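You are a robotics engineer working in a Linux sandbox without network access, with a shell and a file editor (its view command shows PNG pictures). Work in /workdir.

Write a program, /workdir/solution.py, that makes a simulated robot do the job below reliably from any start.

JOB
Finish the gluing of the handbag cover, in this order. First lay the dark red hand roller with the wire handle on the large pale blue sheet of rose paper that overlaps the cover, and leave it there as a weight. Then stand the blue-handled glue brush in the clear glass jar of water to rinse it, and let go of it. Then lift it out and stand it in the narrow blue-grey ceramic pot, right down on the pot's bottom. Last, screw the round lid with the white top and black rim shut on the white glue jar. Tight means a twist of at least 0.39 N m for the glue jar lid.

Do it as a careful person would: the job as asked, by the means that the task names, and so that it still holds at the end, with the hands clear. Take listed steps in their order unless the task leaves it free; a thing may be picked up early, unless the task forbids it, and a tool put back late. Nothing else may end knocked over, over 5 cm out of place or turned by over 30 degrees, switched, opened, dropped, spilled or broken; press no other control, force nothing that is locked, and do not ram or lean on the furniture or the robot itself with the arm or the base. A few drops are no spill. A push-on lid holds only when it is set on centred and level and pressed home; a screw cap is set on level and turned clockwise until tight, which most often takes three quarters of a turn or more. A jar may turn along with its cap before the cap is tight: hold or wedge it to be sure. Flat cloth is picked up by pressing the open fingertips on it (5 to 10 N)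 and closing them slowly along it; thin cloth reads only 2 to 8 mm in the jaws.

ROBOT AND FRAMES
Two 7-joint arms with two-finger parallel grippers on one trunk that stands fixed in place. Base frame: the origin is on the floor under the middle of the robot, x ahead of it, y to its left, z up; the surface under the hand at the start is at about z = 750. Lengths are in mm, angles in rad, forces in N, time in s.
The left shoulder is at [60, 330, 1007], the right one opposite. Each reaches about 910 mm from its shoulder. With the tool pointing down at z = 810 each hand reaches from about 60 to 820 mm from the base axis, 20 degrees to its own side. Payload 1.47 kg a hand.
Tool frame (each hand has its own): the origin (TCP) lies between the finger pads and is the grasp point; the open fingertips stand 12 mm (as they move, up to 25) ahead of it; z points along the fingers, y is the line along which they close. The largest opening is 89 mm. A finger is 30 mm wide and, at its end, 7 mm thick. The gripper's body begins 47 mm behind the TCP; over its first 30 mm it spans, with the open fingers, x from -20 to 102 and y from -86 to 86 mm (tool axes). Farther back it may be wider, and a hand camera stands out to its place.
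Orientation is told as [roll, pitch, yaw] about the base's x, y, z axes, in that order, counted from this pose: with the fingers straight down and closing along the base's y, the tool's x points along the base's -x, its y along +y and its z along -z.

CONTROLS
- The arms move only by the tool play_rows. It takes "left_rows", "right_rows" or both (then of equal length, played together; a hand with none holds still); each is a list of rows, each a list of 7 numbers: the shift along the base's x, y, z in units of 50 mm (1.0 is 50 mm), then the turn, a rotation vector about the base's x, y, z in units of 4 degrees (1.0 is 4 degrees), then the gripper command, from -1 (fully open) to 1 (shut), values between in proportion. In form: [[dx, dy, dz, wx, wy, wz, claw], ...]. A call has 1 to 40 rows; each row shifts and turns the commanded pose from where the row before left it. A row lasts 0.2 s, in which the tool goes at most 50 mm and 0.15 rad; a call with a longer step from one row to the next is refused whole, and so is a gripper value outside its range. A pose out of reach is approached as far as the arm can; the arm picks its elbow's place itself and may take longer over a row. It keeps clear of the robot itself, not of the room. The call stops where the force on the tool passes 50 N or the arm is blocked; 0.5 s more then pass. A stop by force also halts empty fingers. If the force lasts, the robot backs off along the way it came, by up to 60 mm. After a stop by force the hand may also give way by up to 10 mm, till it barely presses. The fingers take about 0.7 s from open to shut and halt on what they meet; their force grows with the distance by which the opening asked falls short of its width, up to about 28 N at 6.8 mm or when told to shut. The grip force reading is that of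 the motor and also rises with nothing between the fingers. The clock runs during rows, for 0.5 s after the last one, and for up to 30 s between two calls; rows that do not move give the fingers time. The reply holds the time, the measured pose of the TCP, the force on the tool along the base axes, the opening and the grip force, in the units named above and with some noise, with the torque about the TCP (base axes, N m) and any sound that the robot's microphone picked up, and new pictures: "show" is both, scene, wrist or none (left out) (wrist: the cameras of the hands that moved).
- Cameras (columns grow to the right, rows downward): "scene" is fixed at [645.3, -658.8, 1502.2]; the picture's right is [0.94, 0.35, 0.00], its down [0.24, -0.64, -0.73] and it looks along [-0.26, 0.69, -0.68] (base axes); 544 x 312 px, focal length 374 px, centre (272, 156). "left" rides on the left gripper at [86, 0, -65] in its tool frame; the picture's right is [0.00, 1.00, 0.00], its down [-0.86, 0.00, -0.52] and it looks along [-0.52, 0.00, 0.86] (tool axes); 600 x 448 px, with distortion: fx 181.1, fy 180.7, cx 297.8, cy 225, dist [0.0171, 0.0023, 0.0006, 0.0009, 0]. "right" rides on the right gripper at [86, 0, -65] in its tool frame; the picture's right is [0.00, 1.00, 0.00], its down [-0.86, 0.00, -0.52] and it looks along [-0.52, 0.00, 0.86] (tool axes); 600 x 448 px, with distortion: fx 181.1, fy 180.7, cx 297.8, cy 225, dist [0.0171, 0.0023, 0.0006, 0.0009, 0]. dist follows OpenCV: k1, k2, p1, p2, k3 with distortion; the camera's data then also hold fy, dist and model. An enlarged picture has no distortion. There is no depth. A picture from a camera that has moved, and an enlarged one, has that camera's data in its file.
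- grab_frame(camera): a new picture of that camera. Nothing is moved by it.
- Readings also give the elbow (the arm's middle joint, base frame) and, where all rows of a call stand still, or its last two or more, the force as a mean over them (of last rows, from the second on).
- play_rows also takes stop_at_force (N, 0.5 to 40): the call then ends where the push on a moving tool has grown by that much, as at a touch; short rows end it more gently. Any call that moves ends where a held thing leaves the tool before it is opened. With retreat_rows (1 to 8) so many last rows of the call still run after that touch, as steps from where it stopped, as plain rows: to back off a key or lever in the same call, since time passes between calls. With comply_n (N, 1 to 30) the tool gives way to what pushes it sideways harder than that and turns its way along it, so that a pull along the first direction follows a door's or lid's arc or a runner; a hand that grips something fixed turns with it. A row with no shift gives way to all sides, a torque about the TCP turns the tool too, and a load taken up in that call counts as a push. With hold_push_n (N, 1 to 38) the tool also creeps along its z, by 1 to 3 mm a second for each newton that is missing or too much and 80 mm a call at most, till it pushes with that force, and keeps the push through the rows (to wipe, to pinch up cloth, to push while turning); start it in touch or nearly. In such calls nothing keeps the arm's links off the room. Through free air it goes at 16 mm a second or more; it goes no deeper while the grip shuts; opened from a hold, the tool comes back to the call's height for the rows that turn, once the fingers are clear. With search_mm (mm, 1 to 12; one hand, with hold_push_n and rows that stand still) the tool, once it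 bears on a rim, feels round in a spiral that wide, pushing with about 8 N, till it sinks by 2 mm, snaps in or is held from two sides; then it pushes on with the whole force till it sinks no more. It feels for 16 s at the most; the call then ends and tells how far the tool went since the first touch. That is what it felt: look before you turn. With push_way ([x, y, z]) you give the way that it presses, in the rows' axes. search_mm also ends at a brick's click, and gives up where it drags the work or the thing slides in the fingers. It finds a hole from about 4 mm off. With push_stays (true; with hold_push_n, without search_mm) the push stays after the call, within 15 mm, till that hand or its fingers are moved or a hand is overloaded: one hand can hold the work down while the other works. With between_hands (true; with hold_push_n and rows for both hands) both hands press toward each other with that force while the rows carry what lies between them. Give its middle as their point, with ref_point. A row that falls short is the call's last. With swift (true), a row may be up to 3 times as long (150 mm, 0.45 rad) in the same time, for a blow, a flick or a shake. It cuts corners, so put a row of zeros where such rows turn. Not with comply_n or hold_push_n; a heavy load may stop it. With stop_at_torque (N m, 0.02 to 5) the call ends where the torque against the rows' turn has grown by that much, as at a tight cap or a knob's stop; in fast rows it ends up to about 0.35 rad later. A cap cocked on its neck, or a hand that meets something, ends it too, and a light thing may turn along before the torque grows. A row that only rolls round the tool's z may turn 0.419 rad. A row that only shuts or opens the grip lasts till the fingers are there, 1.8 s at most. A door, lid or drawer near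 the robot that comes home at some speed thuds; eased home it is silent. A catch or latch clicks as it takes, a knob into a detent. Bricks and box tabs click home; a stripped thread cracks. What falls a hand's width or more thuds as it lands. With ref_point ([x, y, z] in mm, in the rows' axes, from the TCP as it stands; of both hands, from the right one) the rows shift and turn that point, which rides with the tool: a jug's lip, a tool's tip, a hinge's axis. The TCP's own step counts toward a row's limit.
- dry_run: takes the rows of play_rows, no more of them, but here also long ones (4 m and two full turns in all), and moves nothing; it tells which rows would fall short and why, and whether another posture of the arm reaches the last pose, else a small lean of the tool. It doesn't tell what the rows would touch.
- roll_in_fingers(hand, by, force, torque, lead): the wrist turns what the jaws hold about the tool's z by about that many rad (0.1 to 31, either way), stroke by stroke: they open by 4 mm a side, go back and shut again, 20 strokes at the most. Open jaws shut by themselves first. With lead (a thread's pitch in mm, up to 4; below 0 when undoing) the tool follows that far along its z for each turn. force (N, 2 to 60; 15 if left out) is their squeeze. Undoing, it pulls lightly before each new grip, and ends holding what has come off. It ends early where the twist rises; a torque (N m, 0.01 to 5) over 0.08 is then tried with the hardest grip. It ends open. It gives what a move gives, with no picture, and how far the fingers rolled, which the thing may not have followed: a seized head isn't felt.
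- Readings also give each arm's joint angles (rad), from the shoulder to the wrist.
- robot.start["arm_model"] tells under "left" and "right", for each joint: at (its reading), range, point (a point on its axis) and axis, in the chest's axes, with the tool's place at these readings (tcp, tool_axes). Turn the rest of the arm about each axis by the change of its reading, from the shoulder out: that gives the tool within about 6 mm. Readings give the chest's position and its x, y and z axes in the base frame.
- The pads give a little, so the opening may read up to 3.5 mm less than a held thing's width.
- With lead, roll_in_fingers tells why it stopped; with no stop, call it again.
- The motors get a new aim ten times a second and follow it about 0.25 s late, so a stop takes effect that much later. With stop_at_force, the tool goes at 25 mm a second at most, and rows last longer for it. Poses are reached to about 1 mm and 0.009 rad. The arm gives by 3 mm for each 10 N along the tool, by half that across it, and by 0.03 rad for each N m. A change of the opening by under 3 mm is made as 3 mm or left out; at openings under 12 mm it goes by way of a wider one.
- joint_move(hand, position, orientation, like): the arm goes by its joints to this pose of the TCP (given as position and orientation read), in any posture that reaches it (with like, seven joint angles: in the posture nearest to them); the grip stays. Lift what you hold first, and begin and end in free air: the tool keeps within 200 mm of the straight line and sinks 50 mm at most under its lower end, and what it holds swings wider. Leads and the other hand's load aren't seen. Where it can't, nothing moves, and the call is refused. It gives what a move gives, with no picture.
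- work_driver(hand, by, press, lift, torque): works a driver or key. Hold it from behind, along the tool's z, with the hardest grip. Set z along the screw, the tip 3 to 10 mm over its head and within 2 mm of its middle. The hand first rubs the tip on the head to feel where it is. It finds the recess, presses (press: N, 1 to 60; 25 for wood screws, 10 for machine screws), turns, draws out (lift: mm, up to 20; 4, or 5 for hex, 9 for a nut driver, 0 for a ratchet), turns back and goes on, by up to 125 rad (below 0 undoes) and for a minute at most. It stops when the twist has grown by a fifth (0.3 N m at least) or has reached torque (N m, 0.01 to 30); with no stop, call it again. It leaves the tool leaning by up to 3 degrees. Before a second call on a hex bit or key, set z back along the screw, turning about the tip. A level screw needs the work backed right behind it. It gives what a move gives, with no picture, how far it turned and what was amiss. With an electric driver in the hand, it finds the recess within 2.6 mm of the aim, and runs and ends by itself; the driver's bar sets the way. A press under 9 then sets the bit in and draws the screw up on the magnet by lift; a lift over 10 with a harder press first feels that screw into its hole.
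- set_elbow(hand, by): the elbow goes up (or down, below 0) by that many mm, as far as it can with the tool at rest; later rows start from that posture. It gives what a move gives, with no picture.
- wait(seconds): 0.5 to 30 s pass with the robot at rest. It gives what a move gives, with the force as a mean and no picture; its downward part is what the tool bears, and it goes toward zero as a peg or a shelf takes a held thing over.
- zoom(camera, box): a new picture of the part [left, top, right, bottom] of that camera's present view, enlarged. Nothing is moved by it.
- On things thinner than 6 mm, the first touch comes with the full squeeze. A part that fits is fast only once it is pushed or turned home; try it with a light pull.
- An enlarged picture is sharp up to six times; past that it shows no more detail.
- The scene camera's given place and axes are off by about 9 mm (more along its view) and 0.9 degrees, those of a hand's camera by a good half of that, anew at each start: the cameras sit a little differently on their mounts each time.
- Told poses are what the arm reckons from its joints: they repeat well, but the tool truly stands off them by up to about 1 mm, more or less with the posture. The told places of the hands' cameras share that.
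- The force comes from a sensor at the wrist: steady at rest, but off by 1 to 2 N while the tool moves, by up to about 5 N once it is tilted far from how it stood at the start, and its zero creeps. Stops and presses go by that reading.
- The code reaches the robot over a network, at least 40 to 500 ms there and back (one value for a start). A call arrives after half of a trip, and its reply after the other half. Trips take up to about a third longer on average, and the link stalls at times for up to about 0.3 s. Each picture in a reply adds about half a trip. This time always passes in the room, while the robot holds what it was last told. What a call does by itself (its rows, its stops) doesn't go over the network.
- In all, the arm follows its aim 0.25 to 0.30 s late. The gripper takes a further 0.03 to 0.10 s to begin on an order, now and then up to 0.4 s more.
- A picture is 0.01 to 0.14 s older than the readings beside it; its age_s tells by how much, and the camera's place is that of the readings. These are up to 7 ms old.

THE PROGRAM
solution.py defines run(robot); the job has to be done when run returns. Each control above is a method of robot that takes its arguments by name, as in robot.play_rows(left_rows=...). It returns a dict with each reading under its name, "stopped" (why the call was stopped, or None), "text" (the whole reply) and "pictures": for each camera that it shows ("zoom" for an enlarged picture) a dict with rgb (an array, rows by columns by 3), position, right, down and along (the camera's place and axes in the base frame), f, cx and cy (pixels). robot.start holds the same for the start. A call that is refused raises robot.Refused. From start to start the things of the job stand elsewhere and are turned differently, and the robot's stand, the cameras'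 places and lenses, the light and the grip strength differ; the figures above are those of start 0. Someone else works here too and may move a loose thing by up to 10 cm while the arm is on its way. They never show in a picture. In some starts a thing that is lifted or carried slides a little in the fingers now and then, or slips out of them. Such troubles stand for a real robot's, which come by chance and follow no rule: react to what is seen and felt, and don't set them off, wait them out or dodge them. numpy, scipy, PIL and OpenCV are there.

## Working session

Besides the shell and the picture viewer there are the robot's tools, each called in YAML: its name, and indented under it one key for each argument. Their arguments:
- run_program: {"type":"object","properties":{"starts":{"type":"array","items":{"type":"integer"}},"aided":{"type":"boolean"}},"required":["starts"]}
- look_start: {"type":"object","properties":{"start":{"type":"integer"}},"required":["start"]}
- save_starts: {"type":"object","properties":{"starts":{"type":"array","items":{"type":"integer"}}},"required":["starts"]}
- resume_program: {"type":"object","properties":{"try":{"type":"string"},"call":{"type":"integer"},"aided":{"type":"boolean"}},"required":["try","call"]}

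Start 0 reads:
t: 0.0
left_position: [386.8, 64.4, 1060.3]
left_orientation: [0.0, -0.002, 0.001]
left_contact_force: [0.0, 0.0, 0.0]
left_wrist_torque: [0.0, 0.0, 0.0]
left_finger_gap: 88.7
left_grasp_force: 0.1
left_joint angles: [0.583, -0.201, 0.089, 1.986, 0.017, 1.353, -2.471]
left_elbow: [51.8, 329.9, 1305.0]
right_position: [403.1, -226.9, 1103.4]
right_orientation: [0.0, 0.0, 0.0]
right_contact_force: [0.0, 0.0, 0.0]
right_wrist_torque: [0.0, 0.0, 0.0]
right_finger_gap: 88.7
right_grasp_force: 0.0
right_joint angles: [1.367, -0.621, -0.749, 2.018, -0.407, 1.604, -2.435]
right_elbow: [66.9, -473.0, 1268.0]
chest position: [-0.2, 0.1, 1007.0]
chest axes: [[1.0, -0.0002, 0.0], [0.0002, 1.0, 0.0], [0.0, 0.0, 1.0]]
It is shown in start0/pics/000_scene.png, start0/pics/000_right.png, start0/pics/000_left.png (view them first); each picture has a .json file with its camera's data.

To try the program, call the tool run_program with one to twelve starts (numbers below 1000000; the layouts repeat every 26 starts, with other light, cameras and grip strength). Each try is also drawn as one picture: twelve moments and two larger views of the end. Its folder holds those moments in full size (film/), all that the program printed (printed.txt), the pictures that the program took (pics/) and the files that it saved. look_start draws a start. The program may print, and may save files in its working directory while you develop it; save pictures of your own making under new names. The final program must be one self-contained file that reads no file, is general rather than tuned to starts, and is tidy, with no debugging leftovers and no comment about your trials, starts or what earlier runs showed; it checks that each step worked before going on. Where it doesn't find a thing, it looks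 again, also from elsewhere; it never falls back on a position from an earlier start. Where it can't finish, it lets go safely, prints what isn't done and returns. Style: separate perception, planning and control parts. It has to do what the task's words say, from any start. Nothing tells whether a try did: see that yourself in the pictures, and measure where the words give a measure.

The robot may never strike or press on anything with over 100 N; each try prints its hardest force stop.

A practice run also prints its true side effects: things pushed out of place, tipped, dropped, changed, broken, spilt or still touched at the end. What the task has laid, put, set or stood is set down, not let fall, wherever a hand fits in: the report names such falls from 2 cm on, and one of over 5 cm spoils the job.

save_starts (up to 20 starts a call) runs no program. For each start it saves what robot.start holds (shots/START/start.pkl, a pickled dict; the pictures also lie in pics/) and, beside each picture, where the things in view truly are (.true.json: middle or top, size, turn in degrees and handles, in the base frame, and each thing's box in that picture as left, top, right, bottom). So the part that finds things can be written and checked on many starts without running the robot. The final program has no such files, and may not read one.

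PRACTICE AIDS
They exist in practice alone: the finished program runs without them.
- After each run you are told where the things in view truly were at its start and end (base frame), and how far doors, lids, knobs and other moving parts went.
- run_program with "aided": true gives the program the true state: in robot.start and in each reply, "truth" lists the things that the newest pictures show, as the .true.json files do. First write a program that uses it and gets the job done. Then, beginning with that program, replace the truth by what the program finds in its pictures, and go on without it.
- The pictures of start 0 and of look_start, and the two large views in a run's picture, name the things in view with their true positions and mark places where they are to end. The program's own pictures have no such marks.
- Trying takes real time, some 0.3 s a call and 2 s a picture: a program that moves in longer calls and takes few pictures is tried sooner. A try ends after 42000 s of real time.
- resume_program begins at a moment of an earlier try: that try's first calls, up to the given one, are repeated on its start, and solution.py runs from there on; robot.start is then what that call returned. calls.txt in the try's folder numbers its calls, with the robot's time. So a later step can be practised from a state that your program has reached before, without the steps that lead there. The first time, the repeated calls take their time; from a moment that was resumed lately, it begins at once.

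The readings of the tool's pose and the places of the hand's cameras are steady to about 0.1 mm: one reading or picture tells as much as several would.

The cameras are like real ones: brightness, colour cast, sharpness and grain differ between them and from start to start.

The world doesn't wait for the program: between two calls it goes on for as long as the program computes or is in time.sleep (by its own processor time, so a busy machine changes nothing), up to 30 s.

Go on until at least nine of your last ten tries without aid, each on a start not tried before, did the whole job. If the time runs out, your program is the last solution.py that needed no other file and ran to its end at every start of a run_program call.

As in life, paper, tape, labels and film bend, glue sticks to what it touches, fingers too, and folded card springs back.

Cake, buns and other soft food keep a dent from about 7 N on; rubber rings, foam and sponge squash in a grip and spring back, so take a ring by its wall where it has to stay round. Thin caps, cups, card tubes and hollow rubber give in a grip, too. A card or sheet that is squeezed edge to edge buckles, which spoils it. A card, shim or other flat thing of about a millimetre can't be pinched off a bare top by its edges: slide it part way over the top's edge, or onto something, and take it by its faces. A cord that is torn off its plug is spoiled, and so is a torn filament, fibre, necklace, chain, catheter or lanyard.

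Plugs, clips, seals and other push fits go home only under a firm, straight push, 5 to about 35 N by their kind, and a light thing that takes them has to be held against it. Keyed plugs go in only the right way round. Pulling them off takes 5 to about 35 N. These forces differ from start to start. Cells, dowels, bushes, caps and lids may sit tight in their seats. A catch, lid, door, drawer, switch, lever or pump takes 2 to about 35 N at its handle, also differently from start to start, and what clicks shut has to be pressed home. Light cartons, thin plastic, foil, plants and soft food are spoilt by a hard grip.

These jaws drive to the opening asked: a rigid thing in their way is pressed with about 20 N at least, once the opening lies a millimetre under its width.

```bash
cd /workdir; ls -laR . | head -50; cat start0/pics/*.json; nproc; free -g; python3 -c "import cv2, scipy, numpy; print(cv2.__version__, scipy.__version__, numpy.__version__)"; pip list 2>/dev/null
```

```text
.:
total 16
drwxr-xr-x  4 agent agent 4096 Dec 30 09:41 .
drwxr-xr-x 22 root  root  4096 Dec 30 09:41 ..
drwxr-xr-x  2 agent agent 4096 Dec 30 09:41 pics
drwxr-xr-x  3 agent agent 4096 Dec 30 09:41 start0

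./pics:
total 8
drwxr-xr-x 2 agent agent 4096 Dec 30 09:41 .
drwxr-xr-x 4 agent agent 4096 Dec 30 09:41 ..

./start0:
total 12
drwxr-xr-x 3 agent agent 4096 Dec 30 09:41 .
drwxr-xr-x 4 agent agent 4096 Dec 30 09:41 ..
drwxr-xr-x 2 agent agent 4096 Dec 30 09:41 pics

./start0/pics:
total 1004
drwxr-xr-x 2 agent agent   4096 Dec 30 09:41 .
drwxr-xr-x 3 agent agent   4096 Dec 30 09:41 ..
-rw-r--r-- 1 agent agent    266 Jan  1  1970 000_left.json
-rw-r--r-- 1 agent agent 320463 Jan  1  1970 000_left.png
-rw-r--r-- 1 agent agent    271 Jan  1  1970 000_right.json
-rw-r--r-- 1 agent agent 369180 Jan  1  1970 000_right.png
-rw-r--r-- 1 agent agent    196 Jan  1  1970 000_scene.json
-rw-r--r-- 1 agent agent 309644 Jan  1  1970 000_scene.png
{"position": [300.0, 64.1, 1124.6], "right": [-0.0031, 1.0, -0.0006], "down": [0.855, 0.003, 0.5185], "along": [0.5185, 0.001, -0.855], "f": 181.1, "cx": 297.8, "cy": 225.0, "fy": 180.7, "dist": [0.0171, 0.0023, 0.0006, 0.0009, 0], "model": "radial", "age_s": 0.016}{"position": [317.0, -227.2, 1167.9], "right": [-0.0005, 1.0, 0.0006], "down": [0.8561, 0.0002, 0.5167], "along": [0.5167, 0.0008, -0.8561], "f": 181.1, "cx": 297.8, "cy": 225.0, "fy": 180.7, "dist": [0.0171, 0.0023, 0.0006, 0.0009, 0], "model": "radial", "age_s": 0.028}{"position": [645.3, -658.8, 1502.2], "right": [0.9362, 0.3516, 0.0], "down": [0.2389, -0.6362, -0.7336], "along": [-0.2579, 0.6867, -0.6796], "f": 374.5, "cx": 272.0, "cy": 156.0, "age_s": 0.081}2
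               total        used        free      shared  buff/cache   available
Mem:               3           0           3           0           0           3
Swap:              0           0           0
4.12.0 1.16.1 2.3.5
```

View /workdir/start0/pics/000_scene.png

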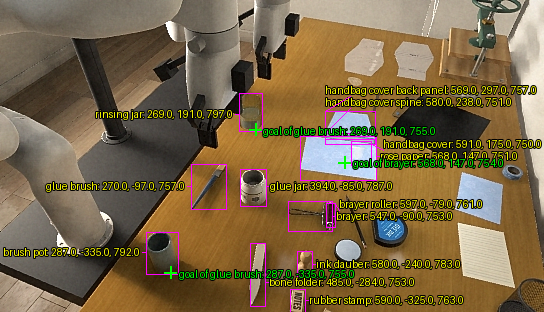

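View /workdir/start0/pics/000_right.png

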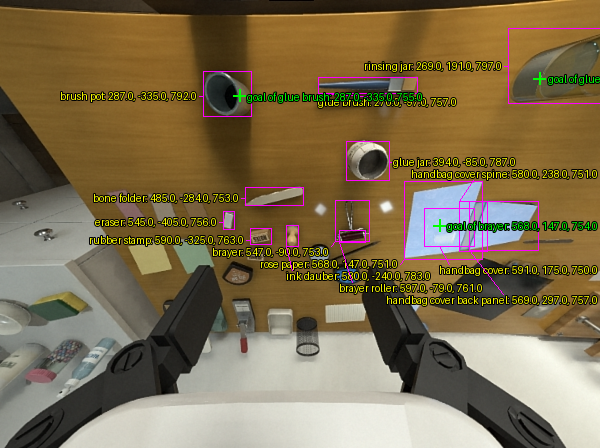

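View /workdir/start0/pics/000_left.png

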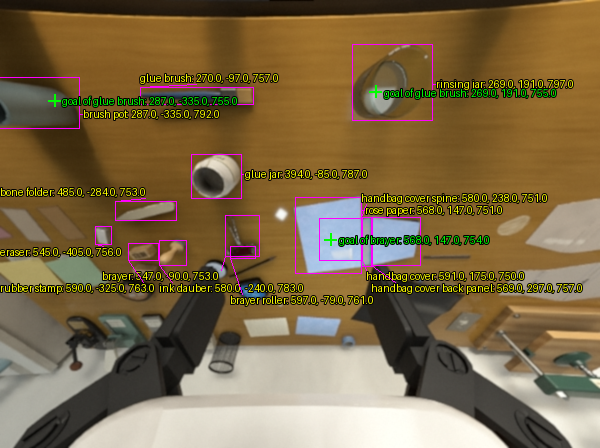

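save_starts:
  starts: [0,1,2,3,4,5,6,7,8,9,10,11,12]

```text
shots/0: start.pkl, pics/000_scene.true.json, pics/000_right.true.json, pics/000_left.true.json
shots/1: start.pkl, pics/000_scene.true.json, pics/000_right.true.json, pics/000_left.true.json
shots/2: start.pkl, pics/000_scene.true.json, pics/000_right.true.json, pics/000_left.true.json
shots/3: start.pkl, pics/000_scene.true.json, pics/000_right.true.json, pics/000_left.true.json
shots/4: start.pkl, pics/000_scene.true.json, pics/000_right.true.json, pics/000_left.true.json
shots/5: start.pkl, pics/000_scene.true.json, pics/000_right.true.json, pics/000_left.true.json
shots/6: start.pkl, pics/000_scene.true.json, pics/000_right.true.json, pics/000_left.true.json
shots/7: start.pkl, pics/000_scene.true.json, pics/000_right.true.json, pics/000_left.true.json
shots/8: start.pkl, pics/000_scene.true.json, pics/000_right.true.json, pics/000_left.true.json
shots/9: start.pkl, pics/000_scene.true.json, pics/000_right.true.json, pics/000_left.true.json
shots/10: start.pkl, pics/000_scene.true.json, pics/000_right.true.json, pics/000_left.true.json
shots/11: start.pkl, pics/000_scene.true.json, pics/000_right.true.json, pics/000_left.true.json
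shots/12: start.pkl, pics/000_scene.true.json, pics/000_right.true.json, pics/000_left.true.json
```

```bash
cd /workdir; ls -R shots | head -40
```

```text
shots:
0
1
10
11
12
2
3
4
5
6
7
8
9

shots/0:
pics
start.pkl

shots/0/pics:
000_left.json
000_left.png
000_left.true.json
000_right.json
000_right.png
000_right.true.json
000_scene.json
000_scene.png
000_scene.true.json

shots/1:
pics
start.pkl

shots/1/pics:
000_left.json
000_left.png
000_left.true.json
000_right.json
000_right.png
```

```bash
cd /workdir; python3 -c "
import json,pickle
d=json.load(open('shots/0/pics/000_scene.true.json'))
print(json.dumps(d)[:6000])
s=pickle.load(open('shots/0/start.pkl','rb'))
for k,v in s.items():
    if k=='pictures':
        for c,p in v.items(): print(c,{a:(b.shape if a=='rgb' else b) for a,b in p.items()})
    else: print(k,repr(v))
"
```

```text
{"time_s": 0.0, "things": [{"name": "brayer", "centre": [547.0, -90.0, 753.0], "size": [92.0, 108.0, 11.0], "yaw": -78.0, "tilt": 5, "foot_top_z": [743.0, 764.0], "box": [288, 201, 332, 231]}, {"name": "rose paper", "centre": [568.0, 147.0, 751.0], "corners": [[684.0, 92.0, 750.0], [659.0, 238.0, 751.0], [452.0, 203.0, 750.0], [477.0, 57.0, 750.0]], "top_z": 751.0, "own_corners": [[452.0, 203.0, 750.0], [477.0, 57.0, 750.0], [684.0, 92.0, 750.0], [659.0, 238.0, 751.0]], "lies_open": 1.0, "box": [300, 136, 376, 180]}, {"name": "glue brush", "centre": [270.0, -97.0, 757.0], "size": [20.0, 14.0, 175.0], "yaw": 0.0, "tilt": 87, "foot_top_z": [746.0, 769.0], "box": [191, 164, 226, 209]}, {"name": "rinse jar", "top": [269.0, 191.0, 755.0], "size": [48.0, 48.0], "yaw": -121.0}, {"name": "brush pot", "top": [287.0, -335.0, 755.0], "size": [36.0, 36.0], "yaw": -2.0}, {"name": "glue jar", "centre": [394.0, -85.0, 787.0], "size": [66.0, 66.0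, 74.0], "yaw": -64.0, "tilt": 0, "foot_top_z": [750.0, 824.0], "box": [240, 169, 266, 206]}, {"name": "rinsing jar", "centre": [269.0, 191.0, 797.0], "size": [70.0, 70.0, 95.0], "yaw": -121.0, "tilt": 0, "foot_top_z": [750.0, 845.0], "box": [239, 93, 262, 131]}, {"name": "brush pot", "centre": [287.0, -335.0, 792.0], "size": [52.0, 52.0, 85.0], "yaw": -2.0, "tilt": 0, "foot_top_z": [750.0, 835.0], "box": [146, 232, 178, 274]}, {"name": "bone folder", "centre": [485.0, -284.0, 753.0], "size": [148.0, 21.0, 6.0], "yaw": -76.0, "tilt": 0, "foot_top_z": [750.0, 756.0], "box": [250, 243, 265, 306]}, {"name": "ink dauber", "centre": [580.0, -240.0, 783.0], "size": [32.0, 32.0, 66.0], "yaw": -90.0, "tilt": 0, "foot_top_z": [750.0, 816.0], "box": [297, 251, 312, 276]}, {"name": "handbag cover", "centre": [591.0, 175.0, 750.0], "size": [102.0, 153.0, 1.0], "yaw": -80.0, "tilt": 0, "foot_top_z": [750.0, 751.0], "box": [351, 141, 371, 165]}, {"name": "brayer roller", "centre": [597.0, -79.0, 761.0], "moves": "turns", "axis": [0.22, -0.98, 0.0], "pivot": [597.0, -79.0, 761.0], "now": 0.0, "shut_open": [0.0, 360.0], "box": [326, 203, 335, 227]}, {"name": "rubber stamp", "centre": [590.0, -325.0, 763.0], "size": [50.0, 27.0, 27.0], "yaw": -78.0, "tilt": 0, "foot_top_z": [750.0, 777.0], "box": [290, 289, 305, 312]}, {"name": "handbag cover spine", "centre": [580.0, 238.0, 751.0], "moves": "turns", "axis": [-0.98, -0.17, 0.0], "pivot": [582.0, 225.0, 750.0], "now": -0.4, "shut_open": [90.0, 0.0], "box": [325, 133, 375, 144]}, {"name": "eraser", "centre": [545.0, -405.0, 756.0], "size": [45.0, 20.0, 12.0], "yaw": -20.0, "tilt": 0, "foot_top_z": [750.0, 762.0]}, {"name": "handbag cover back panel", "centre": [569.0, 297.0, 757.0], "moves": "turns", "axis": [-0.98, -0.17, 0.0], "pivot": [577.0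, 251.0, 750.0], "now": -7.8, "shut_open": [90.0, 0.0], "box": [325, 111, 375, 139]}]}
stopped None
text 't: 0.0\nleft_position: [386.8, 64.4, 1060.3]\nleft_orientation: [0.0, -0.002, 0.001]\nleft_contact_force: [0.0, 0.0, 0.0]\nleft_wrist_torque: [0.0, 0.0, 0.0]\nleft_finger_gap: 88.7\nleft_grasp_force: 0.1\nleft_joint angles: [0.583, -0.201, 0.089, 1.986, 0.017, 1.353, -2.471]\nleft_elbow: [51.8, 329.9, 1305.0]\nright_position: [403.1, -226.9, 1103.4]\nright_orientation: [0.0, 0.0, 0.0]\nright_contact_force: [0.0, 0.0, 0.0]\nright_wrist_torque: [0.0, 0.0, 0.0]\nright_finger_gap: 88.7\nright_grasp_force: 0.0\nright_joint angles: [1.367, -0.621, -0.749, 2.018, -0.407, 1.604, -2.435]\nright_elbow: [66.9, -473.0, 1268.0]\nchest position: [-0.2, 0.1, 1007.0]\nchest axes: [[1.0, -0.0002, 0.0], [0.0002, 1.0, 0.0], [0.0, 0.0, 1.0]]'
t 0.0
left_position [386.8, 64.4, 1060.3]
left_orientation [0.0, -0.002, 0.001]
left_contact_force [0.0, 0.0, 0.0]
left_wrist_torque [0.0, 0.0, 0.0]
left_finger_gap 88.7
left_grasp_force 0.1
left_joint angles [0.583, -0.201, 0.089, 1.986, 0.017, 1.353, -2.471]
left_elbow [51.8, 329.9, 1305.0]
right_position [403.1, -226.9, 1103.4]
right_orientation [0.0, 0.0, 0.0]
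right_contact_force [0.0, 0.0, 0.0]
right_wrist_torque [0.0, 0.0, 0.0]
right_finger_gap 88.7
right_grasp_force 0.0
right_joint angles [1.367, -0.621, -0.749, 2.018, -0.407, 1.604, -2.435]
right_elbow [66.9, -473.0, 1268.0]
chest position [-0.2, 0.1, 1007.0]
chest axes [[1.0, -0.0002, 0.0], [0.0002, 1.0, 0.0], [0.0, 0.0, 1.0]]
scene {'position': array([ 645.3, -658.8, 1502.2]), 'right': array([0.9362, 0.3516, 0.    ]), 'down': array([ 0.2389, -0.6362, -0.7336]), 'along': array([-0.2579,  0.6867, -0.6796]), 'f': 374.5, 'cx': 272.0, 'cy': 156.0, 'age_s': 0.081, 'rgb': (312, 544, 3)}
right {'position': array([ 317. , -227.2, 1167.9]), 'right': array([-5.e-04,  1.e+00,  6.e-04]), 'down': array([8.561e-01, 2.000e-04, 5.167e-01]), 'along': array([ 5.167e-01,  8.000e-04, -8.561e-01]), 'f': 181.1, 'cx': 297.8, 'cy': 225.0, 'fy': 180.7, 'dist': array([0.0171, 0.0023, 0.0006, 0.0009, 0.    ]), 'model': 'radial', 'age_s': 0.028, 'rgb': (448, 600, 3)}
left {'position': array([ 300. ,   64.1, 1124.6]), 'right': array([-3.1e-03,  1.0e+00, -6.0e-04]), 'down': array([0.855 , 0.003 , 0.5185]), 'along': array([ 0.5185,  0.001 , -0.855 ]), 'f': 181.1, 'cx': 297.8, 'cy': 225.0, 'fy': 180.7, 'dist': array([0.0171, 0.0023, 0.0006, 0.0009, 0.    ]), 'model': 'radial', 'age_s': 0.016, 'rgb': (448, 600, 3)}
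arm_model {'left': {'at': [0.58294, -0.20019, 0.08971, 1.98601, 0.01728, 1.35246, -2.47156], 'range': [[-3.05433, 3.05433], [-2.02458, 2.05949], [-3.05433, 3.05433], [-0.05236, 3.15905], [-3.05433, 3.05433], [-1.65806, 3.10669], [-3.05433, 3.05433]], 'point': [[60.0, 330.0, 0.0], [60.0, 330.0, 0.0], [11.4, 362.1, 287.2], [51.6, 329.9, 297.5], [326.6, 111.6, 299.9], [326.6, 111.6, 299.9], [386.5, 64.5, 203.0]], 'axis': [[0.0, 0.0, -1.0], [0.5505, 0.8348, 0.0], [0.1659, -0.1094, -0.98], [0.6216, 0.7831, 0.0178], [-0.7674, 0.6043, 0.2142], [0.6188, 0.7855, 0.001], [-0.0025, 0.0007, 1.0]], 'slides': [False, False, False, False, False, False, False], 'tcp': [386.9, 64.4, 53.2], 'tool_axes': [[-1.0, -0.0028, -0.0025], [-0.0028, 1.0, -0.0007], [0.0025, -0.0007, -1.0]]}, 'right': {'at': [1.36747, -0.62081, -0.74822, 2.01725, -0.40701, 1.60396, -2.43526], 'range': [[-3.05433, 3.05433], [-2.02458, 2.05949], [-3.05433, 3.05433], [-0.05236, 3.15905], [-3.05433, 3.05433], [-1.65806, 3.10669], [-3.05433, 3.05433]], 'point': [[60.0, -330.0, 0.0], [60.0, -330.0, 0.0], [25.6, -496.9, 238.3], [66.9, -473.5, 260.7], [345.4, -276.2, 343.3], [345.4, -276.2, 343.3], [403.2, -226.8, 246.3]], 'axis': [[0.0, 0.0, 1.0], [-0.9794, 0.202, 0.0], [-0.1175, -0.5697, 0.8134], [-0.606, 0.69, 0.3957], [0.7603, 0.6487, 0.0333], [-0.649, 0.7608, 0.0], [0.0001, 0.0001, -1.0]], 'slides': [False, False, False, False, False, False, False], 'tcp': [403.3, -226.8, 96.5], 'tool_axes': [[-1.0, 0.0, -0.0001], [0.0, 1.0, 0.0001], [0.0001, 0.0001, -1.0]]}}
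```

```bash
cd /workdir; mkdir -p v; python3 -c "
from PIL import Image
import numpy as np
ims=[Image.open(f'shots/{i}/pics/000_scene.png').convert('RGB') for i in range(13)]
W,H=ims[0].size
for n,sel in enumerate([range(0,6),range(6,12)]):
  m=Image.new('RGB',(W*3,H*3*3//2))
  for j,i in enumerate(sel):
    m.paste(ims[i].resize((W*3//2,H*3//2),Image.LANCZOS),((j%2)*W*3//2,(j//2)*H*3//2))
  m.save(f'v/m{n}.png')
ims[0].resize((W*3,H*3),Image.LANCZOS).save('v/s0.png')
"
```

```text
(no output)
```

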